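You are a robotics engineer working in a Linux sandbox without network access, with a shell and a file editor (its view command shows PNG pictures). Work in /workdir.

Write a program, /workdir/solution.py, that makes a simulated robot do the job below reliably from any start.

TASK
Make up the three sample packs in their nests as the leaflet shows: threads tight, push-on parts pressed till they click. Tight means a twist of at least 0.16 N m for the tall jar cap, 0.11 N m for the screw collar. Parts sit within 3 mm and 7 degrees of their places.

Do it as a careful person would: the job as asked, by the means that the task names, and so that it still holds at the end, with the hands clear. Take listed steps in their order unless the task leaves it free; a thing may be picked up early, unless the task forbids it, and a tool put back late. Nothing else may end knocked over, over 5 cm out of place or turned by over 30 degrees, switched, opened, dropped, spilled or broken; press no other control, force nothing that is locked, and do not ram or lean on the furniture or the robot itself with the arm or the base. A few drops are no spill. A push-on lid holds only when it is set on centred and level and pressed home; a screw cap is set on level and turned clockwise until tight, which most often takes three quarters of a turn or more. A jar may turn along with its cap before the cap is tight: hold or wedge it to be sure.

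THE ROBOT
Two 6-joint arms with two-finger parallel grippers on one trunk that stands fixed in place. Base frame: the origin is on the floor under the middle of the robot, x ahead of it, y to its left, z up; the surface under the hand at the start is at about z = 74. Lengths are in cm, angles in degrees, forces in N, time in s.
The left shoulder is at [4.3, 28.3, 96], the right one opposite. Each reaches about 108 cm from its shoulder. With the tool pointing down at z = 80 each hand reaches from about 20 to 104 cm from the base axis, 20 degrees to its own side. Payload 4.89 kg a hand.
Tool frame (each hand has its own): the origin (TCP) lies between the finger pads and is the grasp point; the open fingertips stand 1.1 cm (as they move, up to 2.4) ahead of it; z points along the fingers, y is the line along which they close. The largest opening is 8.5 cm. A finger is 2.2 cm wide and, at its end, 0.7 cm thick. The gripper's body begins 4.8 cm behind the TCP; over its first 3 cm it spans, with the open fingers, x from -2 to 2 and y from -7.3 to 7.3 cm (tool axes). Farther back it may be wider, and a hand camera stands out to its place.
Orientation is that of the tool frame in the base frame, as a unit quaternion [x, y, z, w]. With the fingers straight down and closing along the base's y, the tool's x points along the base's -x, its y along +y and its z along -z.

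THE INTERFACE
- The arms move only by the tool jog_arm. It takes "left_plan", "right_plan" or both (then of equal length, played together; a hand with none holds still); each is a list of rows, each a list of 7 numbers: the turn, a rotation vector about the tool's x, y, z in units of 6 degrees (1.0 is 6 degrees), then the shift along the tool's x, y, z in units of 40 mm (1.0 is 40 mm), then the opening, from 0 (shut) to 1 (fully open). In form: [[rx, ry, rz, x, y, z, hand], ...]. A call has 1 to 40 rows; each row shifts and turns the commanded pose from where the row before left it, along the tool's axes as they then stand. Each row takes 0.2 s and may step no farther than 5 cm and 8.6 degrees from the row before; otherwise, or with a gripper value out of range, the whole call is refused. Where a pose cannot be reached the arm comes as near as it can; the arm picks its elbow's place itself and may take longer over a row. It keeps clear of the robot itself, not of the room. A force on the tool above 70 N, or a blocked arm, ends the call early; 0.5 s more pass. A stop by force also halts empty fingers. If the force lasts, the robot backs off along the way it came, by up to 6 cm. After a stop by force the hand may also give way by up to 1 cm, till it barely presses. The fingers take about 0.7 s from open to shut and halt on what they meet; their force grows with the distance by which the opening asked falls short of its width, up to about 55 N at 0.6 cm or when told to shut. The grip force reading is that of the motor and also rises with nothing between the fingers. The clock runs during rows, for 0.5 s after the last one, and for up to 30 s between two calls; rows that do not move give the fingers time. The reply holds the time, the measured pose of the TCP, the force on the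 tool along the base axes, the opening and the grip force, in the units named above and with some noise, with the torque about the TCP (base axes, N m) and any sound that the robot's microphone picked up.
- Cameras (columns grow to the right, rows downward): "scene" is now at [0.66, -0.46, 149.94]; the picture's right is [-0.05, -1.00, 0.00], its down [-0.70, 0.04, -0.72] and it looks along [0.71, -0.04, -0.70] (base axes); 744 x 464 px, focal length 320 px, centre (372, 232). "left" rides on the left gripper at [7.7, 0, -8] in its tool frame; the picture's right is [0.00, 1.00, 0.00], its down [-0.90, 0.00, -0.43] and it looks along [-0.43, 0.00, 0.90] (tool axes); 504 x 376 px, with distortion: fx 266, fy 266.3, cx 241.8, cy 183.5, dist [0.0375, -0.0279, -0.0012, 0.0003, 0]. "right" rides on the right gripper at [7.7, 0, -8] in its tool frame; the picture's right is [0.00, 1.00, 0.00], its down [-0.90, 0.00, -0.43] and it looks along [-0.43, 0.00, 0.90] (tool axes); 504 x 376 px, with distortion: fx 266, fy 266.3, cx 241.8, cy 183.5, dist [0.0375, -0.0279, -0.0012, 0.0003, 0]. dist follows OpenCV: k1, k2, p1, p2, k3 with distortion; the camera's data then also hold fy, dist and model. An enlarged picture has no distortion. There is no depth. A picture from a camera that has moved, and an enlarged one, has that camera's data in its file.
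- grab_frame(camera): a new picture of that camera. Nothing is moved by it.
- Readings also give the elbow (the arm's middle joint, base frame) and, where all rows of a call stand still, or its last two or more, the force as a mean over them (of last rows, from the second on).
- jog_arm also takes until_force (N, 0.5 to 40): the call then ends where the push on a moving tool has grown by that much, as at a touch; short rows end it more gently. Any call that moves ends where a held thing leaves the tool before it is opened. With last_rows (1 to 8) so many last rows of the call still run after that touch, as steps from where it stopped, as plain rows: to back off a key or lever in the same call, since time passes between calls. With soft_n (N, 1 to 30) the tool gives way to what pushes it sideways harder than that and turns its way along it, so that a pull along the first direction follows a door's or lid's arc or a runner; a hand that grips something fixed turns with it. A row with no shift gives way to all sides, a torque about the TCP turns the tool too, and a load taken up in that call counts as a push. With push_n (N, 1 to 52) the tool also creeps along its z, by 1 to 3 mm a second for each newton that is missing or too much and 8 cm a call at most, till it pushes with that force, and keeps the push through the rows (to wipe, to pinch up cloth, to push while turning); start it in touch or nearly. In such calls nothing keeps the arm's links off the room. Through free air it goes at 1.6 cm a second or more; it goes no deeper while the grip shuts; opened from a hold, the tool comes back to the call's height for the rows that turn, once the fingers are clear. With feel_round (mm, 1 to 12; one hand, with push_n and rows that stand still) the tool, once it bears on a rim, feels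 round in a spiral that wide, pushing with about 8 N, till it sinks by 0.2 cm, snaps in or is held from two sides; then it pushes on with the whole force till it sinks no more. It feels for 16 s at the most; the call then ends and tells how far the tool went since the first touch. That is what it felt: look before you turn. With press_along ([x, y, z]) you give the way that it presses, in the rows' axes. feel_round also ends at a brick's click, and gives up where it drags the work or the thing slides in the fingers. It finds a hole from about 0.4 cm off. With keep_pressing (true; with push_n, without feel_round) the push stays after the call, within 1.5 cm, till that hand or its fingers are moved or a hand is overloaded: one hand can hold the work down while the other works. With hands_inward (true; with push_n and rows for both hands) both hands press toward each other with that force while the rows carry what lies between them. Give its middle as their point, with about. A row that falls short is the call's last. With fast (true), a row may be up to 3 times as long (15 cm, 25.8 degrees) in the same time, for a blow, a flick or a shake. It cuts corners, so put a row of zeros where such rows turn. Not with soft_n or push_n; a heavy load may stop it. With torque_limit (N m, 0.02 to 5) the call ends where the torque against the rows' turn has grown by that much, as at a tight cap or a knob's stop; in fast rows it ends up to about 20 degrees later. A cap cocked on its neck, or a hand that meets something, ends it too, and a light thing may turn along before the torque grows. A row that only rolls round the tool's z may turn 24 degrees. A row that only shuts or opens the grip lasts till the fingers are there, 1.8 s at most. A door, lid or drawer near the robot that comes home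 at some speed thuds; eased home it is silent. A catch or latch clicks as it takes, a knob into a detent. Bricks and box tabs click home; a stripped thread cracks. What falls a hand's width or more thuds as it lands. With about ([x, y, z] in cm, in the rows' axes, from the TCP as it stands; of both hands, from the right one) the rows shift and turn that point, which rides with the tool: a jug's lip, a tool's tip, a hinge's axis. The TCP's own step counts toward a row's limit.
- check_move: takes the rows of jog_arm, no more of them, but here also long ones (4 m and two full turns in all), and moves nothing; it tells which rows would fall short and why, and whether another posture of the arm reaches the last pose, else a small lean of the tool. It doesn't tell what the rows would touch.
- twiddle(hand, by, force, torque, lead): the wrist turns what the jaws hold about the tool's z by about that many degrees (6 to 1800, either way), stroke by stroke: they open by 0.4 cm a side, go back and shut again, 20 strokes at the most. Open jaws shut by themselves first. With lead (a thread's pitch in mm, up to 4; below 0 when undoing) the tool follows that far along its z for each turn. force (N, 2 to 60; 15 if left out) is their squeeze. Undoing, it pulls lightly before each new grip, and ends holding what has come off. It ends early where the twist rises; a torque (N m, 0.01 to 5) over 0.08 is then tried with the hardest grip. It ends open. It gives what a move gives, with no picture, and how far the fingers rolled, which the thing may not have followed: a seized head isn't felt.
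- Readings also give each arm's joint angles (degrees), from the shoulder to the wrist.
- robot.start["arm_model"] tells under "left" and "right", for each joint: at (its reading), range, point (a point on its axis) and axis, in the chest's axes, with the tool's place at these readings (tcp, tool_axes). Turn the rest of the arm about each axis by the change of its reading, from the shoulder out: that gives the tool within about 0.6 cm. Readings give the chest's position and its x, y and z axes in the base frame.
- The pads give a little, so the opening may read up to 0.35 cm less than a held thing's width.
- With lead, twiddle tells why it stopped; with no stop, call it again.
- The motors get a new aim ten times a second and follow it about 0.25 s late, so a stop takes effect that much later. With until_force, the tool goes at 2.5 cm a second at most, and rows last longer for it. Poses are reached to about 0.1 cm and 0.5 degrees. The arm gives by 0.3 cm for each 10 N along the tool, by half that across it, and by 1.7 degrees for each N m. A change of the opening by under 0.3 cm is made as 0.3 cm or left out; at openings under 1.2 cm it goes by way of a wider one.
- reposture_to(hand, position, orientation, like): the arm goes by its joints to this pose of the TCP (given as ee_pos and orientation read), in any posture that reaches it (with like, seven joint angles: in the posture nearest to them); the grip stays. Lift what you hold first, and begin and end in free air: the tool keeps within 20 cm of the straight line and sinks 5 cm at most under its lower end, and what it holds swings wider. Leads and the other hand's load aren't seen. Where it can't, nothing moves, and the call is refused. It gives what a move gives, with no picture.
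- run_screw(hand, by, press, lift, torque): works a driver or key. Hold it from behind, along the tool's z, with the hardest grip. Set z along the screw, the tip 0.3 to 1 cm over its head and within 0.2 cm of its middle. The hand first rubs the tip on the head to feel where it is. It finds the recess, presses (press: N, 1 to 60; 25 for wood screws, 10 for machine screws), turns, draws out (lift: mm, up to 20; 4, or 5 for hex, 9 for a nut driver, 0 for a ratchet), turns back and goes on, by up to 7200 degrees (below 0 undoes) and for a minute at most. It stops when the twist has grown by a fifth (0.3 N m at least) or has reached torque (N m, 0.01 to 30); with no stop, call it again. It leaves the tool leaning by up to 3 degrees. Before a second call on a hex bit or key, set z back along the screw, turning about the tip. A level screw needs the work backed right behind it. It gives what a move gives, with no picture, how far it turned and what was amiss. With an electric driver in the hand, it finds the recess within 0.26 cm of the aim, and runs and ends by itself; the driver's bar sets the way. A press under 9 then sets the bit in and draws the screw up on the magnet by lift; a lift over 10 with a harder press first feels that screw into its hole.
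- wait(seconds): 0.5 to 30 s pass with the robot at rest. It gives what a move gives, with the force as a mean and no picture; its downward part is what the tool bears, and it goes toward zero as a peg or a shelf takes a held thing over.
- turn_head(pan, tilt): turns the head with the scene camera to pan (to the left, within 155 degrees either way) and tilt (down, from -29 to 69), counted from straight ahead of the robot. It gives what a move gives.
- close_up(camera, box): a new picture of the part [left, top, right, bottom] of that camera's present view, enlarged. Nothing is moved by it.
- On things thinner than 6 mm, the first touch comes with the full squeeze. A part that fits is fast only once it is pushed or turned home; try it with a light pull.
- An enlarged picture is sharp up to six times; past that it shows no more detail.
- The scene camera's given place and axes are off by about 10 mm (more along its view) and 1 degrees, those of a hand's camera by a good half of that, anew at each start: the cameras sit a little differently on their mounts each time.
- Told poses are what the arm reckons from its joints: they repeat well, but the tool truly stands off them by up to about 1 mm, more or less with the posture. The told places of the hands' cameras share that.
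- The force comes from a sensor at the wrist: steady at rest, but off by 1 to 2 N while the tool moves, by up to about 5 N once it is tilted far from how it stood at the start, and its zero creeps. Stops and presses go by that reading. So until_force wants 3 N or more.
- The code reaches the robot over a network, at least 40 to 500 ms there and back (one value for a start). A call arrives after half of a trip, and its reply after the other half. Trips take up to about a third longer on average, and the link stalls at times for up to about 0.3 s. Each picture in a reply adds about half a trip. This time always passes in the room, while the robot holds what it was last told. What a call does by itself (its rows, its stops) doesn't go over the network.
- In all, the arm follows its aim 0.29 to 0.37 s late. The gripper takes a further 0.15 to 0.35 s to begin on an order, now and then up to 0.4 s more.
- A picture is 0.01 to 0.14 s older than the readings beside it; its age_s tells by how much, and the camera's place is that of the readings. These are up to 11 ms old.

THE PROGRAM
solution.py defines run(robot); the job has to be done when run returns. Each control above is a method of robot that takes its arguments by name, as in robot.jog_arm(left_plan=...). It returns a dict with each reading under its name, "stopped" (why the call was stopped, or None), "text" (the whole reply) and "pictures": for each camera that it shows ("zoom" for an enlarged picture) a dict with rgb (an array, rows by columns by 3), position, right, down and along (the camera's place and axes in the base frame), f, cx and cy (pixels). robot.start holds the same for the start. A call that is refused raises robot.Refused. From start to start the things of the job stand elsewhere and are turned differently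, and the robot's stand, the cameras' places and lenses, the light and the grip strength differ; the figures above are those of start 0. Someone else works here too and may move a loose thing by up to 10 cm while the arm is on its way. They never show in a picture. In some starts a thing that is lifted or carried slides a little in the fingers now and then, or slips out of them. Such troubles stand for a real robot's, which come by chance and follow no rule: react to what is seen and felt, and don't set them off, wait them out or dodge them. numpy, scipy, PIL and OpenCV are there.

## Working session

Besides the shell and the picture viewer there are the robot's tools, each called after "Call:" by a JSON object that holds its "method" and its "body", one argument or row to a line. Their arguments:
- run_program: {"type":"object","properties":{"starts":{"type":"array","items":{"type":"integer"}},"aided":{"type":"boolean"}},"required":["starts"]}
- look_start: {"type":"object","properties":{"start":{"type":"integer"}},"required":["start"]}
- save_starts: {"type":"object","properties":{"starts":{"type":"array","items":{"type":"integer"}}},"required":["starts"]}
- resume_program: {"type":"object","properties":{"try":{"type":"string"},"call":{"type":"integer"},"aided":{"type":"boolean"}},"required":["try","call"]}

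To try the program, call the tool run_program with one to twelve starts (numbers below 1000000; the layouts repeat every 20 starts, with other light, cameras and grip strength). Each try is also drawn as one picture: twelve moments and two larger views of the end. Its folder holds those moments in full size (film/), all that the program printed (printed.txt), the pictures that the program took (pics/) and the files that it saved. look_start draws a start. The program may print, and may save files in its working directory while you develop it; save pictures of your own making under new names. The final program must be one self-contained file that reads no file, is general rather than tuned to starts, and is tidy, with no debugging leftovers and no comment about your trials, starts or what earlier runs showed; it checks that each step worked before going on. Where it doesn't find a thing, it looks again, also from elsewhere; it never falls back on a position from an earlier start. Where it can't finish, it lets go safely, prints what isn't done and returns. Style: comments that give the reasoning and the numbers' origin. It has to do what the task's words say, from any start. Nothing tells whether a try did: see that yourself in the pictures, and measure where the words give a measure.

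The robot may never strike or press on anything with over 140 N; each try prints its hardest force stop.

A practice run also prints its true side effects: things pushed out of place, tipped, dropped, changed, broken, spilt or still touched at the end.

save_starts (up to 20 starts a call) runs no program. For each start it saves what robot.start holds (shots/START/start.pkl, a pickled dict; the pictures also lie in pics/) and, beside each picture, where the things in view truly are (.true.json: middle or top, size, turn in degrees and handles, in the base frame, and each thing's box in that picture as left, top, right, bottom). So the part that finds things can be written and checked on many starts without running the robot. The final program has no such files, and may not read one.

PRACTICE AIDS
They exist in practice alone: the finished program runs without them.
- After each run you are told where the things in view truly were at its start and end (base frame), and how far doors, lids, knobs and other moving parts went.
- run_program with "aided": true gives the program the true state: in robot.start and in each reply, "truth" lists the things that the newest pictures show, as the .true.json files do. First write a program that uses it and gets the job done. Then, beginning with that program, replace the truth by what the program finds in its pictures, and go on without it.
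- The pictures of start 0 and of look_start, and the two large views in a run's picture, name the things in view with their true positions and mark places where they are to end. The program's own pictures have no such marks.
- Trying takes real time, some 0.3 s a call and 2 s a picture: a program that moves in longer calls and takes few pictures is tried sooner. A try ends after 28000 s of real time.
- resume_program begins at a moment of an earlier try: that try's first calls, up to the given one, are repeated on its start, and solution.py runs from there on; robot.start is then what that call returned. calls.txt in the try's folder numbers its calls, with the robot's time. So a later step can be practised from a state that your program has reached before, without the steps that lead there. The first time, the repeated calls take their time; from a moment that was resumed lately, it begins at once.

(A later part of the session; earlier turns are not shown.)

```bash
cd /workdir && cat src/e_bench.py
```

```text
# ---------------------------------------------------------------------------
# The bench: where things are, and where the hands may go
# ---------------------------------------------------------------------------


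class Bench:
    # Maps cover x from 0 to 140 and y from -90 to 90, with x down the rows.
    CELL, CORNER, CELLS = 0.25, np.array([0.0, -90.0]), (560, 720)

    def __init__(self):
        self.parts = leaflet_parts()
        self.fixture = Thing("fixture", Fixture(), PALE, ("sky", "black"))
        self.leaflet = Thing("leaflet", Board(), ("paper",), ("white",))
        self.stand = Thing("dip tube stand", FULL_STAND, PALE, ("sky",))
        self.dip_pump = next(part for part in self.parts if part.shape is DIP_PUMP)
        self.held = None
        self.mat = np.zeros(self.CELLS, np.uint8)
        self.ground = np.zeros(self.CELLS, np.float32)

    def cells(self, points):
        return (points[..., 1::-1] - self.CORNER[::-1]) / self.CELL

    def at(self, chart, points):
        column, row = np.moveaxis(np.int32(self.cells(points) + 0.5), -1, 0)
        return chart[np.clip(row, 0, self.CELLS[0] - 1), np.clip(column, 0, self.CELLS[1] - 1)]

    def seat(self, part):
        """The part's pose once it is fitted."""
        return self.fixture.frame @ shift(y=part.nest * Fixture.PITCH, z=Fixture.FLOOR + part.seat)

    def pack(self, part):
        return [other for other in self.parts if other.fitted and other.nest == part.nest]

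    def hung(self, thing):
        return thing is self.dip_pump and self.stand.shape is FULL_STAND

    def placed(self):
        """Everything whose place on the bench is known."""
        things = [self.fixture, self.leaflet, self.stand, *self.parts]
        return [thing for thing in things if thing.frame is not None and thing is not self.held]

    def on_fixture(self, thing):
        if thing.frame is None:
            return False
        x, y, z = apply(inverse(self.fixture.frame) @ thing.frame, thing.shape.middle)
        return abs(x) < 4.3 and abs(y) < 14.5 and apply(thing.frame, thing.shape.points)[:, 2].min() > TABLE + 0.5

    def off_seat(self, part):
        """How far the part's middle is beside and above its place, its tilt, and its turn if that matters."""
        error = inverse(self.seat(part)) @ part.frame
        x, y, z = apply(error, part.shape.middle) - part.shape.middle
        return np.hypot(x, y), z, tilt(error), abs(yaw(error)) if part.label or part.period else 0

    def caught(self, part):
        """Whether a cap or push-on part is down on its pack, which lifting it might take along."""
        beside, above, slant, _ = self.off_seat(part)
        return bool(part.clicks or part.twist) and beside < 0.4 and abs(above) < part.short + 0.35 and slant < 8

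    def sits(self, part):
        """The task allows 3 mm and 7 degrees; the limits here leave room for the camera's error."""
        beside, above, slant, turn = self.off_seat(part)
        if part.clicks or part.twist:
            return part.home and beside < 0.3 and abs(above) < 0.35 and slant < 6 and turn < 4
        return beside < 0.25 and abs(above) < 0.27 and slant < 4.5 and turn < 4

    def read_layout(self, view):
        """Finds the fixture, the leaflet and the free mat in a view of the whole bench."""
        for thing in (self.fixture, self.leaflet):
            found = view.candidates(thing, [shift(z=TABLE) @ spin(z=a) for a in range(-40, 41, 2)])
            frame, score = max(found, key=lambda entry: entry[1], default=(None, 0))
            thing.frame = frame if score > 0.45 else None
        if self.fixture.frame is None:
            raise Trouble("the fixture is not in sight")
        rows, columns = np.indices(self.CELLS)
        pixels = view.project(np.dstack([rows * self.CELL, columns * self.CELL + self.CORNER[1], 0 * rows + TABLE]))
        mat = np.uint8(view.pick(view.showing(("mat",)), pixels))
        count, patches, stats, _ = cv2.connectedComponentsWithStats(mat)
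        paint(self.mat, np.argwhere(patches == 1 + stats[1:, cv2.CC_STAT_AREA].argmax())[:, ::-1], 1)
        # What hides the mat's rear part over more than a part's width is a bin (7.5 cm high),
        # unless it is the leaflet; the partition rises behind the mat.
        other = self.mat & ~mat & (rows * self.CELL > self.fixture.frame[0, 3])
        for thing in (self.fixture, self.leaflet):
            if thing.frame is not None:
                other &= ~view.pick(view.outline(thing.shape.slices(thing.frame), 2.0), pixels)
        bins = cv2.morphologyEx(np.uint8(other), cv2.MORPH_OPEN, np.ones((20, 36), np.uint8))
        self.ground = np.float32(grow(bins, 1 / self.CELL)) * (TABLE + 8)
        self.ground[np.nonzero(self.mat.any(1))[0].max() - int(3 / self.CELL):] = TABLE + 50

    def observe(self, views, wanted=None):
        """Updates the places of the loose things on the mat; returns those that were seen."""
        loose = [thing for thing in (self.stand, *self.parts)
                 if not (thing is self.held or self.hung(thing) or self.on_fixture(thing))]
        found = []
        for view in views:
            # Pale parts cannot be told from the fixture or the leaflet behind them; others can.
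            for thing in self.placed():
                if thing not in loose and not self.hung(thing):
                    pale = view.showing(PALE) if thing in (self.fixture, self.leaflet) else 1
                    view.blind |= view.outline(thing.shape.slices(thing.frame), 0.6) & pale
            for thing in loose:
                for frame, score in view.candidates(thing, thing.rests()):
                    found.append((score + self.likelihood(thing, frame, view, thing is wanted), thing, frame, view))
        seen = []
        for score, thing, frame, view in sorted(found, key=lambda entry: -entry[0]):
            # A label or the pod's cream looks like a small white part; the better match has it.
            beyond = view.eye + 1.5 * (apply(frame, [thing.shape.middle]) - view.eye)
            taken = any(other.shape.hides(other.frame, beyond, view.eye)[0] for other in seen)
            if score > 0.42 and thing not in seen and not taken:
                thing.frame = frame
                seen.append(thing)
        if self.hung(self.dip_pump) and self.stand in seen:
            self.dip_pump.frame = self.stand.frame @ HUNG
            seen.append(self.dip_pump)
        return seen

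    def likelihood(self, thing, frame, view, wanted):
        """What to add to a match's score for where it puts the thing."""
        spot = apply(frame, thing.shape.middle)
        if not self.at(self.mat, spot) or self.at(self.ground, spot):
            return -1
        if self.leaflet.frame is not None:
            # The leaflet's own drawings show the same parts.
            if view.pick(view.outline(self.leaflet.shape.slices(self.leaflet.frame), 0), view.project(frame[:3, 3])):
                return -1
        if thing.frame is None:
            return 0
        way = np.linalg.norm((spot - apply(thing.frame, thing.shape.middle))[:2])
        if way < 2.5 and not thing.upset:
            return 0.1
        # Someone may have moved it by 10 cm; what fell may have rolled anywhere.
        return -1 if way > 13 and not thing.upset else 0 if wanted else -0.3

    def heights(self, without=()):
        """The height of whatever stands on each cell of the bench."""
        chart = np.zeros(self.CELLS, np.float32)
        pieces = [piece for thing in self.placed() if thing not in without
                  for piece in thing.shape.slices(thing.frame)]
        for piece in sorted(pieces, key=lambda piece: piece[:, 2].max()):
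            paint(chart, self.cells(piece), float(piece[:, 2].max()))
        return np.maximum(chart, self.ground)

    def crowding(self, arm, frames, gap, without=(), lift=0.0):
        """A cost for each pose of the hand, endless where it is out of reach or touches something.

        The hand also has to reach `lift` cm above the pose. Returns the costs and the joint angles.
        """
        frames = np.array(frames)
        joints, reached = arm.solve(frames)
        if lift:
            reached &= arm.solve(shift(z=lift) @ frames)[1]
        points, chart = arm.outside(frames, joints, hand_points(gap)), self.heights(without)
        costs = np.where(reached & (points[..., 2].min(1) > TABLE + 0.15), 0, np.inf)
        for room, cost in ((1.5, 1), (0.9, 3), (0.4, np.inf)):
            near = self.at(grow(chart, room / self.CELL), points) + room / 2 > points[..., 2]
            costs[near.any(1)] += cost
        return costs, joints

    def route(self, arm, goal, points):
        """Poses from where the hand is to `goal`: up, across and down, no higher than it has to be.

        If the straight way leads over the leaflet, one that bows towards the robot is taken.
        """
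        start, end = arm.frame, arm.solve([goal])[0][0]
        chart = np.maximum(grow(self.heights(), 2.0 / self.CELL), TABLE)
        routes = []
        for bow in (0, 8, 16, 24):
            # Steps of 1.5 cm or 2.7 degrees; every third pose makes one row.
            count = 3 * int(max((apart(start, goal) + 2 * bow) / 4.5, abs(end - arm.joints)[3:].max() / 8.1) + 1)
            share = np.linspace(0, 1, count + 1)[:, None]
            frames = arm.forward(arm.joints + share * (end - arm.joints))[0]
            frames[:, :3, 3] = start[:3, 3] + share * (goal - start)[:3, 3] - 4 * share * (1 - share) * [bow, 0, 0]
            frames[0], frames[-1] = start, goal
            outside = arm.outside(frames, arm.solve(frames)[0], points)
            z = frames[:, 2, 3] + np.maximum((self.at(chart, outside) + 1.2 - outside[..., 2]).max(1), 0)
            z = (z - 1.0 * abs(np.arange(count + 1)[:, None] - np.arange(count + 1))).max(1)
            frames[:, 2, 3] = np.minimum(np.maximum.accumulate(z), np.maximum.accumulate(z[::-1])[::-1])
            if arm.solve(frames[1:])[1].all():
                climb = max(z.max() - max(start[2, 3], goal[2, 3], TABLE + 18), 0)
                routes.append((3 * climb + bow, frames))
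                if climb < 1:
                    break
        if not routes:
            raise Trouble(f"no clear way for the {arm.side} arm")
        frames = min(routes, key=lambda entry: entry[0])[1]
        # The arm lags its aim; a row of rest keeps it from cutting the corners.
        return [frames[0]] * 2 + list(frames[::3]) + [frames[-1], goal]

    def free_spots(self, arm, part, count):
        """Places on the mat near a part that the arm reaches with ease and where a hand has room."""
        free = np.uint8(self.heights([part]) == 0) & self.mat
        room = cv2.distanceTransform(free, cv2.DIST_L2, 3) * self.CELL
        spots = np.array([(x, y, TABLE) for x in range(36, 90, 3) for y in range(-60, 61, 3)], float)
        reach = np.linalg.norm((spots - arm.hinges[0])[:, :2], axis=1)
        costs = (np.linalg.norm((spots - part.frame[:3, 3])[:, :2], axis=1)
                 + 8 * np.maximum(9 - self.at(room, spots), 0) + 5 * np.maximum(abs(reach - 62) - 12, 0))
        chosen = []
        for _ in range(count):
            chosen.append(spots[costs.argmin()])
            costs[np.linalg.norm(spots - chosen[-1], axis=1) < 8] = np.inf
        return chosen
```

```bash
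cd /workdir && cat src/f_job.py
```

```text
# ---------------------------------------------------------------------------
# The job
# ---------------------------------------------------------------------------


@dataclass
class Plan:
    """How a part is taken, and where it goes: to its seat if `final`, else to a better spot on the mat."""

    grip: np.ndarray
    width: float
    opening: float
    goal: np.ndarray
    final: bool


class Job:
    def __init__(self, robot):
        self.robot, self.readings, self.bench = robot, dict(robot.start), Bench()
        self.arms = [Arm(robot, self.readings, side) for side in ("left", "right")]
        self.active = None
        self.scene_error = np.eye(4)

    # ----- moving about

    def travel(self, arm, goal, opening=None):
        """Takes the hand to a pose, clear of all that is known; the other arm makes room first."""
        if self.active not in (None, arm):
            self.park()
        self.active = arm
        opening = arm.opening if opening is None else opening
        points = [hand_points(float(arm.read("finger_gap"))), hand_points(opening)]
        if arm.load:
            points[1] = apply(arm.hold, arm.load.shape.points[::3])
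        route = self.bench.route(arm, goal, np.vstack(points))
        if opening != arm.opening and arm.miss(route[0]) > 1.5:
            # The fingers keep still until they are up among nothing.
            arm.move(route[:1], step=2.5)
        arm.opening = opening
        arm.move(route)

    @staticmethod
    def parking(arm):
        """Beside the bench's near corner: out of the other arm's way and of the head's view."""
        return shift(42, 54 * arm.sign, TABLE + 30) @ DOWN

    def park(self):
        if self.active:
            self.travel(self.active, self.parking(self.active), OPEN)
            self.active = None

    def aim(self, arm, target, turns, angle, distances):
        """Brings the hand's camera to look at a point, `angle` off the vertical.

        `turns` are the sides to look from (0 is the robot's); turns and distances come best first.
        """
        frames, costs = [], []
        for (i, turn), (j, distance), lean in product(enumerate(turns), enumerate(distances), (0, 10, 20)):
            # Leaning the fingers away from the robot gains reach.
            frame = spin(y=-lean) @ spin(z=turn) @ DOWN
            ray = apply(spin(z=turn) @ spin(y=-angle), (0, 0, -1))
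            camera = frame @ arm.mount
            if camera[:3, 2] @ ray > np.cos(np.radians(27)):
                frames.append(shift(*target - distance * ray - camera[:3, 3]) @ frame)
                costs.append(2 * i + j + lean / 8)
        costs = costs + 10 * self.bench.crowding(arm, frames, OPEN, lift=1.0)[0]
        if costs.min() >= 30:
            return False
        self.travel(arm, frames[costs.argmin()], OPEN)
        return True

    def arm_for(self, spot):
        """The arm whose shoulder is nearer."""
        return min(self.arms, key=lambda arm: np.linalg.norm((spot - arm.hinges[0])[:2]))

    # ----- finding things

    def scene_views(self):
        """The whole bench from the head, and six enlargements that overlap by more than a part."""
        lens = self.robot.grab_frame(camera="scene")["pictures"]["scene"]
        pictures = [lens]
        for x, y in product((50, 86), (42, 0, -42)):
            corners = np.array(list(product((x - 21, x + 21), (y - 25, y + 25), (TABLE, TABLE + 8))))
            pictures.append(enlarge(self.robot, "scene", lens, camera_frame(lens), corners))
        return pictures

    def read_scene(self, pictures, layout=False):
        views = [View(picture, self.scene_error @ camera_frame(picture)) for picture in pictures]
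        if layout:
            self.bench.read_layout(views[0])
        return self.bench.observe(views[1:])

    def survey(self):
        """Finds everything from the head, then puts all three cameras right on the fixture."""
        for arm in self.arms:
            arm.move([shift(z=TABLE + 30 - arm.frame[2, 3]) @ arm.frame, self.parking(arm)])
        for pan, head_tilt in ((0, 48), (10, 42), (-10, 54)):
            self.readings.update(self.robot.turn_head(pan=pan, tilt=head_tilt))
            pictures = self.scene_views()
            try:
                self.read_scene(pictures, layout=True)
                break
            except Trouble as trouble:
                print(f"looking again: {trouble}")
        else:
            raise Trouble("the fixture was not found")
        from_head = self.bench.fixture.frame
        for arm in self.arms[::-1]:
            self.calibrate(arm)
        # The head camera's error of a degree shifts the whole bench by some 2 cm.
        fixture = self.bench.fixture.frame
        self.scene_error = shift(*(fixture - from_head)[:2, 3])
        for thing in self.bench.placed():
            thing.frame = None
        self.read_scene(pictures, layout=True)
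        self.bench.fixture.frame = fixture

    def calibrate(self, arm):
        """Finds how the camera truly sits on the hand, and the fixture's pose, from views all round it."""
        fixture, views, poses = self.bench.fixture, [], []
        for turn, distance in ((0, 30), (-80, 22), (80, 22), (0, 20), (40, 26), (-40, 26)):
            middle = apply(fixture.frame, (0, 0, Fixture.TOP))
            if len(views) < 4 and self.aim(arm, middle, [turn, 0.8 * turn], 25, [distance, distance + 3]):
                view = arm.look(middle, 12)
                frame = view.match(fixture, fixture.frame, 4)[0]
                frame = view.measure(fixture.shape, frame, [0.4, 0.4, 0.5, 1, 1, 2])[0]
                frame, share = view.measure(fixture.shape, frame, [0.1, 0.1, 0.2, 0.7, 0.7, 0.5])
                if share > 0.55:
                    fixture.frame = shift(*frame[:2, 3], TABLE) @ spin(z=yaw(frame))
                    views.append(view)
                    poses.append(frame)
        if len(views) < 3:
            raise Trouble(f"the {arm.side} camera does not make out the fixture")

        # Nine unknowns: the camera's shift and turn on its mount, the fixture's x, y and yaw.
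        def placed(values):
            return fixture.frame @ shift(*values[6:8]) @ spin(z=values[8])

        def camera(view):
            return lambda values: inverse(placed(values)) @ view.frame @ nudge(values[:6])

        def misses(values):
            return np.ravel([view.project(points, camera(view)(values)) - view.project(apply(frame, points))
                             for view, frame in zip(views, poses)])

        points, tangents = fixture.shape.lines
        values = least_squares(misses, np.zeros(9)).x
        seen = [view.sees(apply(frame, points)) for view, frame in zip(views, poses)]
        sights = [(view, points[s], tangents[s], camera(view)) for view, s in zip(views, seen)]
        values, share = fit_edges(sights, values, [1.0] * 9, [4, 3, 2, 2])
        if share < 0.5:
            raise Trouble(f"the views of the {arm.side} camera do not agree")
        arm.mount, fixture.frame = arm.mount @ nudge(values[:6]), placed(values)

    def look_round(self, spot, part):
        """Looks down on the mat round a spot, wide enough for a part moved by 10 cm."""
        arm = self.arm_for(spot)
        if not self.aim(arm, spot, [0, 30, -30, 60, -60], 20, [26, 30, 22]):
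            return False
        view = arm.look(spot, 16)
        sought = self.bench.stand if self.bench.hung(part) else part
        if part not in self.bench.observe([view], sought):
            return False
        part.frame, share = self.remeasure(view, part, part.frame, 0.2, 8)
        return share > 0.4

    def look_at_seat(self, part):
        """Measures a part that was let go on or over its pack; False if it is not there."""
        seat = self.bench.seat(part)
        arm, turned = self.active or self.arm_for(seat[:3, 3]), spin(z=yaw(inverse(seat) @ part.frame))
        # The barrel's wall dims the piston too much; that is looked at down the bore.
        angle, distances = (0, [20, 22, 24]) if part.shape is PISTON else (38, [17, 19, 22, 25])
        for turns in ([0, 15, -15], [50, -50, 30, -30]):
            if not self.aim(arm, apply(seat, part.shape.middle), yaw(seat) + np.array(turns), angle, distances):
                continue
            frames = [seat @ turned @ shift(z=height) for height in (0, part.short, part.entry)]
            view = arm.look([apply(frame, part.shape.points) for frame in frames], 0.7)
            for frame in frames:
                frame, share = self.remeasure(view, part, frame, 0.1, 2)
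                if share > 0.6:
                    front = view.label(part) if part.label else 0
                    part.frame, part.front_known = frame @ spin(z=front or 0), front is not None
                    return True
        return False

    def remeasure(self, view, part, frame, way, turn):
        """A part's pose from its edges, given about how far off and turned `frame` may be."""
        bench, lying = self.bench, tilt(frame) > 10
        spread = [way, way, 0.07, 0, 0, turn if part.period or lying else 0]
        behind = [bench.stand] if bench.hung(part) else []
        if bench.on_fixture(part):
            spread[2:5], behind = (0.15, 1.5, 1.5), [bench.fixture, *bench.pack(part)]
        elif lying:
            spread[2:5] = 0.1, 3, 3
        return view.measure(part.shape, frame, spread, behind=behind)

    def confirm(self, arm, part):
        """Measures the part once more, from where the hand is now."""
        view = arm.look(apply(part.frame, part.shape.points), 1.0)
        frame, share = self.remeasure(view, part, part.frame, 0.15, 3)
        if share < 0.5:
            raise Trouble(f"the {part.name} is not where it was")
        part.frame = frame
        return view

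    def find(self, part):
        """Looks where the part was, then over the whole bench from the head, then patch by patch."""
        def look_there():
            return part.frame is not None and self.look_round(apply(part.frame, part.shape.middle), part)

        def forget():
            part.frame, part.upset, part.front_known = None, True, False
            if self.bench.hung(part):
                self.bench.stand.frame = None

        if self.bench.on_fixture(part):
            if self.look_at_seat(part):
                return
            part.frame, part.upset, part.front_known = shift(*part.frame[:2, 3], TABLE), True, False
        if look_there():
            return
        forget()
        self.park()
        self.read_scene(self.scene_views())
        if look_there():
            return
        for y, x in product((12, 38, -12, -38), (45, 66, 87)):
            forget()
            if self.look_round(np.array([x, y, TABLE]), part) and look_there():
                return
        raise Trouble(f"the {part.name} is nowhere to be seen")

    def find_front(self, arm, part):
        """Looks at a container from side after side until its label shows, and turns its frame to it."""
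        def look_from(side):
            target = apply(part.frame, (0, 0, np.mean(part.label[:2])))
            turns = yaw(part.frame) + side + np.array([0, 15, -15, 30, -30])
            if self.aim(arm, target, turns, 38, [17, 19, 22, 25]):
                return self.confirm(arm, part).label(part)
            unseen.append(side)
            return None

        part.frame, unseen = part.frame @ spin(z=-90 * round(yaw(part.frame) / 90)), []
        for side in (0, 90, -90, 180):
            front = look_from(side)
            if front is not None:
                # Seen at a slant, a label that bends round a part gives its place only to 4 degrees.
                closer = look_from(front) if abs(wrap(front - side)) > 50 and not part.period else None
                front = front if closer is None else closer
                break
        else:
            # It is taken to be on a side that the arm could not get round to; the nest will show.
            front = unseen[-1] if unseen else 0
        part.frame, part.front_known = part.frame @ spin(z=front), True

    # ----- taking and setting down

    def plan(self, arm, part):
        """Prefers a straight grip from above that also seats the part; else finds a stop on the way."""
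        bench, upright = self.bench, bool(tilt(part.frame) < 20)
        any_turn = range(0, 360, 15)
        turns = {0: any_turn, 90: (0, 90, 180, 270), 360: (0, 15, -15, 180, 165, -165)}[part.period]
        straight = [(turn, 0, back) for turn in turns for back in ((0, 0.8) if part.label else (0,))]
        leaning = [(turn, lean, back) for turn in turns for lean in range(-165, 181, 15) if lean
                   for back in (0, 0.3, 0.6)]
        keyed = part.label or part.period
        seats = [bench.seat(part) @ spin(z=turn) for turn in ([0] if keyed else any_turn)]
        plan = upright and self.best_plan(arm, part, straight, seats, True)
        if not plan and part is bench.dip_pump:
            # It cannot stand on its tube, and it needs no push: any grip will do.
            plan = self.best_plan(arm, part, leaning, seats[::2], True)
        elif not plan:
            # Half a turn over is too much for one grip: an upturned part is laid on its side first.
            tilts = (0, 20) if tilt(part.frame) < 115 else (60, 115)
            rests = [rest for rest in part.rests() if tilts[0] <= tilt(rest) < tilts[1]]
            rests = [spin(z=a) @ rests[0] for a in range(0, 360, 30)] if rests else []
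            goals = [shift(*spot[:2]) @ rest for spot in bench.free_spots(arm, part, 2) for rest in rests]
            plan = self.best_plan(arm, part, straight * upright + leaning, goals, False)
        if not plan:
            raise Trouble(f"no grip on the {part.name} is free and in reach")
        return plan

    def best_plan(self, arm, part, ways, goals, final):
        def slant(frames):
            return np.array([180 - tilt(frame) for frame in frames])

        grips = [(*part.grip(*way), way[2]) for way in ways]
        grips = [grip for grip in grips if slant([part.frame @ grip[0]])[0] < 55]
        if not grips or not goals:
            return None
        own = [part, self.bench.stand] if self.bench.hung(part) else [part, *self.bench.pack(part)]
        width, picks = max(grip[1] for grip in grips), np.array([part.frame @ grip[0] for grip in grips])
        # 0.8 cm of play on each side, or half that where the part stands close to others.
        for opening in (width + 1.6, width + 0.8):
            costs, joints = self.bench.crowding(arm, picks, opening, own, lift=4.0)
            costs += (slant(picks) / 25 + 8 * abs(picks[:, 2, 1]) + [2 * grip[2] for grip in grips]
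                      + abs(joints - arm.joints)[:, 5] / 300)
            pairs = [(i, goal) for i in np.argsort(costs)[:30] if costs[i] < np.inf for goal in goals
                     if slant([goal @ grips[i][0]])[0] < 55]
            if not pairs:
                continue
            chosen = [i for i, _ in pairs]
            puts = [shift(z=part.short * final) @ goal @ grips[i][0] for i, goal in pairs]
            lift = part.entry - part.short + 2 if final else 4.0
            totals, ends = self.bench.crowding(arm, puts, width + 1.0, own, lift)
            totals += costs[chosen] + slant(puts) / 25 + abs(ends - joints[chosen])[:, 5] / 200
            # The camera sees most from the robot's side, and the arm has most room there.
            totals += abs(ends[:, 5]) / 300
            if totals.min() < np.inf:
                i, goal = pairs[totals.argmin()]
                return Plan(grips[i][0], grips[i][1], opening, goal, final)
        return None

    def take(self, arm, part, plan):
        """Measures the part once more from just above, then lowers the fingers round it and shuts them."""
        def over(height):
            return shift(z=height) @ part.frame @ plan.grip

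        top = apply(part.frame, part.shape.points)[:, 2].max()
        clear = top + 1.0 - apply(over(0), hand_points(plan.opening))[:, 2].min()
        self.travel(arm, over(clear), plan.opening)
        self.confirm(arm, part)
        arm.move([over(clear - 0.5)], step=1.0)
        if arm.follow([over(0)], step=0.45, until_force=8) and arm.miss(over(0)) > 0.3:
            part.upset = True
            raise Trouble(f"the fingers met something beside the {part.name}")
        arm.trim(over(0))
        # Shutting pushes the part to the middle between the pads.
        hold = inverse(arm.frame) @ part.frame
        hold[1, 3] -= apply(hold, part.shape.middle)[1]
        arm.jaws(0)
        # The pads give: the opening reads up to 0.35 cm under the width.
        if not -0.45 < arm.read("finger_gap") - plan.width < 0.25:
            part.upset = True
            raise Trouble(f"the fingers did not shut on the {part.name}")
        arm.load, arm.hold, self.bench.held = part, hold, part
        if self.bench.hung(part):
            self.bench.stand.shape = STAND

    def check_hold(self, arm, view):
        """Measures the part in the fingers; it may have slid along them or swung between them."""
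        part, tool = arm.load, arm.frame
        turn = 1.0 if part.period else 0
        slid, share = view.measure(part.shape, tool @ arm.hold, [0.06, 0.03, 0.25, 0, 0.3, turn], tool)
        swung, better = view.measure(part.shape, tool @ arm.hold, [0.2, 0.03, 0.4, 0, 7, turn], tool)
        # A small part shows its tilt only to some 2 degrees, so a swing has to fit clearly better.
        if better > share + 0.15:
            slid, share = swung, better
        if share > 0.45:
            arm.hold = inverse(tool) @ slid
        return share > 0.45

    def release(self, arm):
        """Opens just enough to come free, and draws the fingers up past the part's top."""
        part = arm.load
        part.frame, arm.load, self.bench.held = arm.frame @ arm.hold, None, None
        arm.jaws(float(arm.read("finger_gap")) + 1.0)
        top = apply(part.frame, part.shape.points)[:, 2].max()
        rise = top + 1.0 - apply(arm.frame, hand_points(arm.opening))[:, 2].min()
        goal = shift(z=max(rise, 1.0)) @ arm.frame
        # Coming off a pressed part can read as its loss and end the first call.
        arm.follow([goal], step=1.5)
        if arm.miss(goal) > 0.5:
            arm.move([goal], step=1.5)

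    def set_down(self, arm, goal):
        part = arm.load
        self.travel(arm, shift(z=1.5) @ goal @ inverse(arm.hold))
        self.check_hold(arm, arm.look(apply(arm.frame @ arm.hold, part.shape.points), 1.0))
        arm.move([shift(z=0.8) @ goal @ inverse(arm.hold)], step=1.0)
        arm.follow([shift(z=-0.4) @ goal @ inverse(arm.hold)], step=0.2, until_force=4)
        self.release(arm)
        part.upset = tilt(goal) > 10
        part.front_known = False

    # ----- fitting

    def line_up(self, arm, goal):
        """Measures the held part and its seat in one picture, so that the arm's own errors cancel."""
        part, bench = arm.load, self.bench
        mouth = apply(goal, (0, 0, part.entry))
        rim = mouth + 2.5 * np.array([(1, 1, 0), (1, -1, 0), (-1, 1, 0), (-1, -1, 0), (0, 0, -1.2)])
        view = arm.look(np.vstack([apply(arm.frame @ arm.hold, part.shape.points), rim]), 0.7)
        self.check_hold(arm, view)
        part.frame = arm.frame @ arm.hold
        below = Group(bench.pack(part) or [bench.fixture], mouth)
        moved, share = view.measure(below, np.eye(4), [0.08, 0.08, 0.03, 0, 0, 0], behind=[part])
        seat = bench.seat(part)
        return shift(*(seat - goal)[:3, 3] + (share > 0.4) * moved[:3, 3] * [1, 1, 0]) @ goal

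    def insert(self, arm, goal):
        """Lowers the part until it meets resistance; True if that is where it should be."""
        part = arm.load

        def tool(height):
            return shift(z=height) @ goal @ inverse(arm.hold)

        def left():
            return (arm.frame @ arm.hold)[2, 3] - goal[2, 3] - part.short

        arm.move([tool(part.entry + 0.5)], step=1.0)
        arm.trim(tool(part.entry + 0.5))
        # A leaning hand's finger corners reach the rim 1.5 cm sooner.
        allowed = 0.33 + 1.5 * (tilt(tool(0)) < 170)
        # A chamfer that guides the part adds some newtons of drag, so a stop is tried again harder.
        for force in (5, 12):
            arm.follow([tool(part.short - 0.35)], step=0.25, until_force=force)
            if left() < allowed:
                return True
        arm.rest(3, push_n=10, feel_round=3)
        arm.follow([shift(z=-max(left(), 0) - 0.3) @ arm.frame], step=0.25, until_force=8)
        return left() < allowed

    def press(self, arm):
        """Pushes, harder each time, until the part clicks; push fits take up to 45 N."""
        for force in (20, 35, 50):
            if not arm.clicked:
                arm.rest(8, push_n=force)
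        return arm.clicked

    def press_top(self, arm, part):
        """Presses a part home with the shut fingertips, where it slid in the grip or was let go early."""
        top = apply(part.frame, (0, 0, part.shape.height))
        frames = [shift(*top) @ spin(z=turn) @ DOWN @ shift(z=-tip(0) - 0.8) for turn in (0, 30, -30, 60, -60)]
        costs = self.bench.crowding(arm, frames, 0, [part, *self.bench.pack(part)])[0]
        above = frames[costs.argmin()]
        self.travel(arm, above, 0)
        arm.trim(above)
        arm.clicked = False
        arm.follow([shift(z=-1.2) @ above], step=0.25, until_force=5)
        # What bears the whole 50 N without a sound had gone home before.
        part.home = self.press(arm) or arm.read("force")[2] > 45
        arm.follow([above], step=1.0)

    def roll_range(self, arm, lowest):
        """How far the hand can roll back and ahead from a pose over a pack, in degrees clockwise."""
        part, rolls = arm.load, np.arange(-340, 341, 10)
        frames = [lowest @ spin(z=roll) for roll in rolls]
        costs = self.bench.crowding(arm, frames, part.width + 1.0, self.bench.pack(part))[0]
        last = arm.joints[5] - arm.axes[5, 2] * rolls
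        blocked = (costs == np.inf) | (last < arm.limits[5, 0]) | (last > arm.limits[5, 1])
        return (max(rolls[blocked & (rolls < 0)], default=-350) + 10,
                min(rolls[blocked & (rolls > 0)], default=350) - 10)

    def screw(self, arm, goal):
        """Turns the held cap clockwise, stroke by stroke, until the wrist feels it tight.

        The pocket keeps the square container from turning along.
        """
        part = arm.load
        lowest = shift(*arm.frame[:2, 3], (goal @ inverse(arm.hold))[2, 3]) @ spin(z=yaw(arm.frame @ DOWN)) @ DOWN
        back, ahead = self.roll_range(arm, lowest)
        roll, turned, twist = 0, 0, 0.0
        arm.rest(2, push_n=5)
        # The threads take some two turns; one that takes four has not caught.
        while turned < 1440 and ahead - back > 20:
            # The twist rises over the last 30 degrees, so steps of 20 feel it before the hard stop.
            step = 20 if twist < 0.085 else 4
            if roll + step > ahead:
                arm.load = None
                arm.jaws(part.width + 1.0)
                count = int((roll - back) / 23) + 1
                arm.jog([[0, 0, (back - roll) / count / 6, 0, 0, 0]] * count + [[0] * 6])
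                arm.trim(shift(z=part.short / 2) @ lowest @ spin(z=back))
                arm.jaws(0)
                arm.load, roll = part, back
            arm.jog([[0, 0, step / 6, 0, 0, 0], [0] * 6], push_n=5)
            roll, turned, twist = roll + step, turned + step, arm.read("wrist_torque")[2]
            # Beyond the twist asked for, this allows for the thread's drag and the sensor's 0.03 N m.
            if twist > 1.4 * part.twist + 0.07:
                return True
        return False

    def assemble(self, arm, goal):
        """Brings the held part to its seat, fits it and lets go."""
        part, arm.clicked = arm.load, False
        if not self.bench.caught(part):
            part.home = False
            for _ in range(3):
                self.travel(arm, shift(z=part.entry + 1.3) @ goal @ inverse(arm.hold))
                goal = self.line_up(arm, goal)
                if self.insert(arm, goal):
                    break
            else:
                raise Trouble(f"the {part.name} does not go onto its seat")
        elif part.period:
            arm.trim(arm.frame @ spin(z=yaw(inverse(goal) @ part.frame)))
        if part.twist:
            part.home = self.screw(arm, goal)
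        elif part.clicks and not part.home:
            part.home = self.press(arm)
        self.release(arm)

    def let_go(self):
        """After a mishap: sets down what is still held, and opens the fingers."""
        arm = self.active
        if arm is None:
            return
        part = arm.load
        if part and arm.read("finger_gap") < 0.5:
            # It is looked for under the place where it left the fingers.
            part.frame, arm.load, self.bench.held = arm.frame @ arm.hold, None, None
            if self.bench.off_seat(part)[0] > 1.5:
                part.frame, part.upset, part.front_known = shift(*part.frame[:2, 3], TABLE), True, False
        elif part:
            spot = self.bench.free_spots(arm, part, 1)[0]
            held = arm.frame @ arm.hold
            lowest = apply(pose(held[:3, :3]), part.shape.points)[:, 2].min()
            self.set_down(arm, pose(held[:3, :3], spot - [0, 0, lowest]))
        elif arm.opening == 0:
            arm.jaws(float(arm.read("finger_gap")) + 1.5)

    def fit(self, part):
        """Looks at the part and does what is left to do for it, until a look shows it in its place."""
        bench = self.bench
        for _ in range(12):
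            try:
                self.let_go()
                self.find(part)
                arm = self.arm_for(part.frame[:3, 3])
                if part.label and not part.front_known and tilt(part.frame) < 20:
                    self.find_front(arm, part)
                if bench.sits(part):
                    part.frame, part.fitted = bench.seat(part), True
                    return
                if part.clicks and bench.caught(part) and not part.home:
                    self.press_top(arm, part)
                    continue
                plan = self.plan(arm, part)
                self.take(arm, part, plan)
                (self.assemble if plan.final else self.set_down)(arm, plan.goal)
            except Trouble as trouble:
                print(f"trying again: {trouble}")

    def work(self):
        self.survey()
        for part in self.bench.parts:
            before = self.bench.parts[:self.bench.parts.index(part)]
            if all(other.fitted for other in before if other.nest == part.nest):
                self.fit(part)
        self.park()


def run(robot):
    job = Job(robot)
    try:
        job.work()
    except (Trouble, robot.Refused) as trouble:
        print(f"stopped: {trouble}")
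    missing = [part.name for part in job.bench.parts if not part.fitted]
    print("not done: " + ", ".join(missing) if missing else "all three packs are made up")
```

```bash
cd /workdir && cat dev/load.py dev/ed.py dev/wrap.py dev/plans.py dev/replay.py dev/mk.sh; ls runs; ls shots | head -50
```

```text
import glob,pickle,time,sys
SRC=''.join(open(f).read() for f in sorted(glob.glob('/workdir/src/[a-z]_*.py')))
open('/tmp/sol.py','w').write(SRC)
exec(compile(SRC,'/tmp/sol.py','exec'))
np.set_printoptions(precision=3,suppress=True,linewidth=170)
PAL=np.uint8([(0,70,0),(255,255,255),(220,200,140),(255,120,160),(255,200,0),(130,60,0),(0,220,200),(140,190,255),(40,90,255),(0,0,160),(0,0,0)])
def draw(v,P=None,im=None,col=(255,0,0)):
    if im is None:
        im=np.uint8(v.rgb).copy(); im[v.blind>0]=im[v.blind>0]//2+np.uint8([0,0,90])
    if P is not None:
        for u in v.project(P):
            if abs(u).max()<5000: cv2.circle(im,tuple(np.int32(np.round(u*16))),10,col,-1,cv2.LINE_AA,4)
    return im
def sheet(ims,cols,path='/tmp/a.png',sc=1,flip=True):
    H=max(i.shape[0] for i in ims); W=max(i.shape[1] for i in ims); rows=(len(ims)+cols-1)//cols
    M=np.zeros((rows*H,cols*W,3),np.uint8)
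    for k,i in enumerate(ims): M[k//cols*H:k//cols*H+i.shape[0],k%cols*W:k%cols*W+i.shape[1]]=i[::-1,::-1] if flip else i
    cv2.imwrite(path,cv2.resize(M,None,fx=sc,fy=sc,interpolation=cv2.INTER_AREA)[...,::-1])
def recs(pat):
    return [r for f in sorted(glob.glob(f'/workdir/runs/{pat}/views.pkl')) for r in pickle.load(open(f,'rb'))]
def view_of(r):
    p=dict(r['pic']); p['rgb']=cv2.imread("/workdir/"+r['file'])[...,::-1].copy()
    v=View(p,r['tool']@r['mount']); v.raw=p['rgb']
    v.blind|=v.outline([apply(r['tool'],q) for q in hand_pieces(r['gap'])],0.2)
    return v
def bench_of(r):
    b=Bench()
    for t in [b.fixture,b.leaflet,b.stand,*b.parts]:
        t.frame=r['frames'][t.name]
        if t.name in r['fitted']: t.fitted=True
    return b
def part_of(b,name): return next(p for p in b.parts if p.name==name)
def true_frame(r,part):
    t=r['truth'][part.name]
    R=spin(z=t['yaw']+90)
    return shift(*t['centre'])@R@shift(0.85*(part.shape is SPOUT),0,-part.shape.height/2)
def crop(v,im,P,m=15,size=420):
    u=v.project(P); lo=np.maximum(u.min(0)-m,0).astype(int); hi=(u.max(0)+m).astype(int)
    c=im[lo[1]:hi[1],lo[0]:hi[0]]; s=size/max(c.shape[:2]); return cv2.resize(c,None,fx=s,fy=s,interpolation=cv2.INTER_CUBIC)
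_mats={}
def view_of(r):
    p=dict(r['pic']); p['rgb']=cv2.imread("/workdir/"+r['file'])[...,::-1].copy()
    key=r['run'],r['side']
    if key not in _mats:
        q=[x for x in pickle.load(open('/workdir/'+r['run']+'/views.pkl','rb')) if x['side']==r['side']][0]
        pq=dict(q['pic']); pq['rgb']=cv2.imread("/workdir/"+q['file'])[...,::-1].copy()
        _mats[key]=View(pq,np.eye(4)).mat
    v=View(p,r['tool']@r['mount'],_mats[key]); v.raw=p['rgb']
    v.blind|=v.outline([apply(r['tool'],q) for q in hand_pieces(r['gap'])],0.2)
    return v
def sub(path, old, new, count=1):
    path='/workdir/src/'+path; s=open(path).read()
    assert old in s, (path, old[:60])
    open(path,'w').write(s.replace(old,new,count))
def between(path, a, b, new):
    path='/workdir/src/'+path; s=open(path).read(); i=s.index(a); j=s.index(b,i) if b else len(s)
    open(path,'w').write(s[:i]+new+s[j:])


# ======================= development wrapper (not part of the final program) =======================
import pickle as _pickle, time as _time, traceback as _tb, functools as _ft
np.set_printoptions(precision=2, suppress=True, linewidth=200)
_plain_run = run
_LOG = []
_STATE = dict(truth={}, n=0, depth=0, job=None, t=0.0)
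_NOTES = []
_print = print


def print(*a, **k):
    text = ' '.join(map(str, a))
    if not text.startswith(('[', '  ')):
        _NOTES.append(f"{_STATE['n']}: " + text[-200:])
    _print(text, **k)


def _say(*a):
    print(f"[{_STATE['n']:4d} {_STATE['t']:6.1f}]" + "  " * _STATE['depth'], *a, flush=True)


class _Proxy:
    def __init__(self, robot):
        self._r, self.Refused, self.start = robot, robot.Refused, robot.start
        self._note('start', {}, robot.start)

    def _note(self, name, kw, r):
        slim = dict(r)
        slim['pictures'] = {k: {a: b for a, b in p.items() if a != 'rgb'} for k, p in r.get('pictures', {}).items()}
        _LOG.append((name, kw, slim))
        _STATE['t'] = r.get('time', _STATE['t'])
        for t in r.get('truth') or []:
            _STATE['truth'][t['name']] = t

    def __getattr__(self, name):
        def call(**kw):
            try:
                r = getattr(self._r, name)(**kw)
            except self.Refused as e:
                _STATE['n'] += 1
                _LOG.append((name, kw, str(e)))
                _say('REFUSED', name, e)
                raise
            _STATE['n'] += 1
            self._note(name, kw, r)
            if name == 'jog_arm':
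                side = 'left' if 'left_plan' in kw else 'right'
                opt = {k: v for k, v in kw.items() if not k.endswith('_plan')}
                heard = [l for l in r['text'].split('\n') if 'heard' in l]
                if (opt and opt != {'push_n': 5}) or r['stopped'] or heard:
                    _say('jog', len(kw[side + '_plan']), opt, 'z', r[side + '_ee_pos'][2], 'F', r[side + '_force'], 'Tz', r[side + '_wrist_torque'][2],
                         'gap', r[side + '_finger_gap'], (r['stopped'] or '')[:70], heard or '')
            return r
        return call


def _err(part, frame=None):
    t = _STATE['truth'].get(part.name)
    frame = part.frame if frame is None else frame
    if frame is None:
        return f"{part.name}: none"
    mid = apply(frame, (-0.85 * (part.shape is SPOUT), 0, part.shape.height / 2))
    s = f"{part.name} at {mid} yaw {yaw(frame):.0f} tilt {tilt(frame):.0f}"
    if t:
        s += f" ERR {mid - t['centre']} yaw {wrap(yaw(frame) - t['yaw'] - 90):.0f} truetilt {t['tilt']}"
    return s


def _trace(cls, name, before=None, after=None):
    inner = getattr(cls, name)

    @_ft.wraps(inner)
    def outer(*a, **k):
        if before:
            _say(name, before(*a, **k))
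        _STATE['depth'] += 1
        try:
            r = inner(*a, **k)
        finally:
            _STATE['depth'] -= 1
        if after:
            _say(name, '->', after(r, *a, **k))
        return r
    setattr(cls, name, outer)


def _six(f):
    return np.r_[f[:3, 3], rotvec(f)]


def _hooks():
    exec(open('/dev/null').read())


_trace(Job, 'fit', lambda j, p: '=========== ' + p.name, lambda r, j, p: f"{p.name} fitted={p.fitted}")
_trace(Job, 'survey', None, lambda r, j: '\n      '.join([''] + [_err(p) for p in j.bench.parts]))
_trace(Job, 'calibrate', None, lambda r, j, a: f"{a.side} mount {_six(inverse(inverse(a.home_frame) @ camera_frame(a.lens)) @ a.mount)} fixture {_six(j.bench.fixture.frame)}")
_trace(Job, 'look_round', None, lambda r, j, s, p: f"{r} {_err(p)}")
_trace(Job, 'find_front', None, lambda r, j, a, p: _err(p))
_trace(Job, 'plan', None, lambda r, j, a, p: f"{a.side} final={r.final} pick yaw {yaw(p.frame @ r.grip @ DOWN):.0f} slant {180 - tilt(p.frame @ r.grip):.0f} put yaw {yaw(r.goal @ r.grip @ DOWN):.0f} open {r.opening:.1f} goal {r.goal[:3, 3]}")
_trace(Job, 'take', None, lambda r, j, a, p, pl: f"{_err(p)} gap {a.read('finger_gap')} hold {_six(a.hold @ DOWN)}")
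_trace(Job, 'check_hold', None, lambda r, j, a, v: f"{r} {_err(a.load, a.frame @ a.hold)} hold {a.hold[:3, 3]}")
_trace(Job, 'line_up', None, lambda r, j, a, g: f"{r[:3, 3] - j.bench.seat(a.load)[:3, 3]}")
_trace(Job, 'insert', None, lambda r, j, a, g: f"{r} left {((a.frame @ a.hold)[:3, 3] - g[:3, 3])}")
_trace(Job, 'press', None, lambda r, j, a, *k: f"{r}")
_trace(Job, 'screw', None, lambda r, j, a, *k: f"{r}")
_trace(Job, 'look_at_seat', None, lambda r, j, p: f"{r} {_err(p)} off seat {np.array(j.bench.off_seat(p))}")
_trace(Job, 'press_top', lambda j, a, p: p.name, lambda r, j, a, p: p.home)
_trace(Job, 'set_down', lambda j, a, g: f"{g[:3, 3]} tilt {tilt(g):.0f}")
_trace(View, 'measure', None, lambda r, v, s, f, *a, **k: f"share {r[1]:.2f} moved {r[0][:3, 3] - f[:3, 3]} {rotvec(r[0] @ inverse(f))}")


def run(robot):
    try:
        _plain_run(_Proxy(robot))
    except Exception:
        _tb.print_exc()
        print(_tb.format_exc())
    finally:
        _pickle.dump(_LOG, open('log.pkl', 'wb'))
        print(' ' * 2000 + '\n' + '\n'.join(_NOTES)[-700:])
exec(open('/workdir/dev/load.py').read())
import json
class R0: pass
for n in map(int,sys.argv[1:]):
    rb=R0(); rb.start=pickle.load(open(f'/workdir/shots/{n}/start.pkl','rb')); job=Job(rb); b=job.bench
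    T={}
    for m in (n%20,n%20+20):
        for f in glob.glob(f'/workdir/shots/{m}/pics/*.true.json'):
            for t in json.load(open(f))['things']: T[t['name']]=t
    pic=rb.start['pictures']['scene']
    try: b.read_layout(View(pic,camera_frame(pic)))
    except Trouble as e: print(n,e); continue
    for p in [*b.parts,b.stand]:
        if p.name in T: p.frame=true_frame({'truth':T},p) if p is not b.stand else shift(*T[p.name]['centre'][:2],74)
    out=[]
    for p in b.parts:
        if p.frame is None: out.append(p.name+':?'); continue
        for k in range(3):
            arm=job.arm_for(p.frame[:3,3]); t=time.time()
            try: pl=job.plan(arm,p)
            except Trouble as e: out.append(f'{p.name}:FAIL {p.frame[:3,3]}'); break
            if pl.final:
                if pl.opening<pl.width+1: out.append(p.name+':narrow')
                if p.twist and n==0:
                    arm.load=p; low=pl.goal@pl.grip
                    print(p.name,b.crowding(arm,[low@spin(z=a) for a in range(0,360,15)],p.width+1,[p,*b.pack(p)])[0]); arm.load=None
                break
            out.append(f'{p.name}:via {p.frame[:2,3]}->{pl.goal[:2,3]} slant {180-tilt(p.frame@pl.grip):.0f} {time.time()-t:.1f}s'); p.frame=pl.goal
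        if p is b.dip_pump: b.stand.shape=STAND
        p.frame,p.fitted=b.seat(p),True
    print(n,b.fixture.frame[:2,3],out,flush=True)
"""replay(run_dir, src=None, hooks=fn, upto=N): feeds a run's replies to a program again."""
import pickle, cv2, glob, os, io, contextlib, numpy as np
class Stop(BaseException): pass
class Fake:
    class Refused(Exception): pass
    def __init__(s, d, upto=None):
        s.d, s.log, s.n, s.upto = d, pickle.load(open(d + '/log.pkl', 'rb')), 0, upto
        s.truth = {}
        files = sorted((f for f in glob.glob(d + '/pics/*.png') if not os.path.basename(f).startswith('000')), key=lambda f: int(os.path.basename(f).split('_')[0]))
        shots = [(n, k) for n, l in enumerate(s.log) if n and not isinstance(l[2], str) for k in l[2]['pictures']]
        if len(files) != len(shots): print('pictures', len(files), len(shots))
        s.files = dict(zip(shots, files)); s.files.update({(0, k): f'{d}/pics/000_{k}.png' for k in ('left', 'right', 'scene')})
        s.start = s.fill(0)
    def fill(s, n):
        r = s.log[n][2]
        if isinstance(r, str): raise s.Refused(r)
        r = dict(r); r['pictures'] = {k: dict(p) for k, p in r['pictures'].items()}
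        for k, p in r['pictures'].items():
            p['rgb'] = cv2.imread(s.files[n, k])[..., ::-1].copy()
        for t in r.get('truth') or []: s.truth[t['name']] = t
        return r
    def __getattr__(s, name):
        def call(**kw):
            s.n += 1
            if s.n >= len(s.log) or (s.upto and s.n > s.upto) or s.log[s.n][0] != name: raise Stop(s.n, name)
            return s.fill(s.n)
        return call
def source(d):
    return open(d + '/solution.py').read().split('# ======================= development wrapper')[0]
def replay(d, hooks=None, upto=None, src=None):
    g = {'__name__': 'sol'}
    import sys, types
    m = types.ModuleType('sol'); sys.modules['sol'] = m; g = m.__dict__
    exec(compile(src or source(d), d + '/solution.py', 'exec'), g)
    robot = Fake(d, upto)
    job = g['Job'](robot)
    if hooks: hooks(g, robot, job)
    try: job.work()
    except (Stop, Exception) as e: print('replay stopped', repr(e))
    return g, robot, job
def tap(cls, name, fn):
    inner = getattr(cls, name)
    def outer(*a, **k):
        r = inner(*a, **k); fn(r, *a, **k); return r
    setattr(cls, name, outer)
def collect(d, out=None):
    """All hand views of a run with the state at that time: for offline perception work."""
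    import copy, sys
    recs = []
    def hooks(g, robot, job):
        def got(view, arm, *a, **k):
            f = sys._getframe(2); callers = []
            part = None
            while f and f.f_code.co_name != 'work':
                callers.append(f.f_code.co_name)
                if part is None and 'part' in f.f_locals and f.f_locals['part'] is not None: part = f.f_locals['part'].name
                f = f.f_back
            b = job.bench
            recs.append(dict(run=d, n=robot.n, file=robot.files[robot.n, 'zoom'], side=arm.side, tool=arm.frame, mount=arm.mount.copy(), gap=float(arm.read('finger_gap')), callers=callers, part=part,
                  pic=robot.log[robot.n][2]['pictures']['zoom'], truth=copy.deepcopy(robot.truth), fresh=[t['name'] for t in robot.log[robot.n][2].get('truth') or []], hold=arm.hold if arm.load else None,
                  frames={t.name: (None if t.frame is None else t.frame.copy()) for t in [b.fixture, b.leaflet, b.stand, *b.parts]},
                  fitted=[p.name for p in b.parts if p.fitted]))
        tap(g['Arm'], 'look', got)
    with contextlib.redirect_stdout(io.StringIO()):
        replay(d, hooks)
    pickle.dump(recs, open(d + '/views.pkl', 'wb'))
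    return recs
if __name__ == '__main__':
    import sys
    for d in sys.argv[1:]:
        if not os.path.exists(d + '/views.pkl'): print(d, len(collect(d)))
#!/bin/bash
# dev build: src + wrapper; "final": src only
cd /workdir
if [ "$1" = final ]; then cat src/[a-z]_*.py > solution.py; else cat src/[a-z]_*.py dev/wrap.py $1 > solution.py; fi
python3 -c "import ast;ast.parse(open('solution.py').read())" && wc -l solution.py
002_start0
003_start0
004_start0
005_start0
006_start0
007_start0
008_start0
009_start0
010_start0
012_start1
012_start2
012_start3
012_start4
012_start5
012_start6
013_start0
014_start0
015_start1
015_start2
016_start0
016_start3
016_start4
016_start7
0
1
10
11
12
13
14
15
16
17
18
19
2
20
21
22
23
24
25
26
27
28
29
3
30
31
32
33
34
35
36
37
38
39
4
5
6
7
8
9
```

```bash
cd /workdir && export OPENBLAS_NUM_THREADS=1 && time python3 dev/plans.py 9 13 15 17 7 2>&1 | tail -20; ls shots/13/pics; python3 - <<'E'
import cv2, numpy as np
ims=[cv2.imread(f'/workdir/shots/{n}/pics/000_scene.png') for n in (9,13,15,17)]
cv2.imwrite('/tmp/a.png',np.vstack([np.hstack(ims[:2]),np.hstack(ims[2:])]))
E
```

```text
9 [76.252 -5.828] ['screw collar:via [ 82.6 -16.5]->[ 63. -12.] slant 15 0.5s', 'airless actuator:via [76.3 22.1]->[69. 27.] slant 0 1.0s', 'airless actuator:via [69. 27.]->[69. 27.] slant 0 1.0s', 'airless actuator:via [69. 27.]->[69. 27.] slant 0 1.0s', 'blue overcap:via [77.1 37.1]->[78. 36.] slant 0 1.0s', 'blue overcap:via [78. 36.]->[78. 36.] slant 0 1.0s', 'blue overcap:via [78. 36.]->[78. 36.] slant 0 1.0s']
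13 [75.179 -1.441] ['square bottle:via [ 99.7 -38.4]->[ 78. -60.] slant 15 0.3s', 'spout head:FAIL [ 87.518 -12.142  74.   ]']
15 [75.352 -8.571] ['airless actuator:via [75.2 13.6]->[72. 15.] slant 0 1.0s', 'airless actuator:via [72. 15.]->[72. 15.] slant 0 1.0s', 'airless actuator:via [72. 15.]->[72. 15.] slant 0 1.0s']
17 [68.087  1.958] ['airless pump:FAIL [ 87.2  -35.6   73.95]']
7 [68.196  0.298] ['airless barrel:via [ 94.6 -31. ]->[ 78. -33.] slant 15 0.6s']
000_left.json
000_left.png
000_left.true.json
000_right.json
000_right.png
000_right.true.json
000_scene.json
000_scene.png
000_scene.true.json
real	0m24.927s
user	0m24.603s
sys	0m0.307s
```

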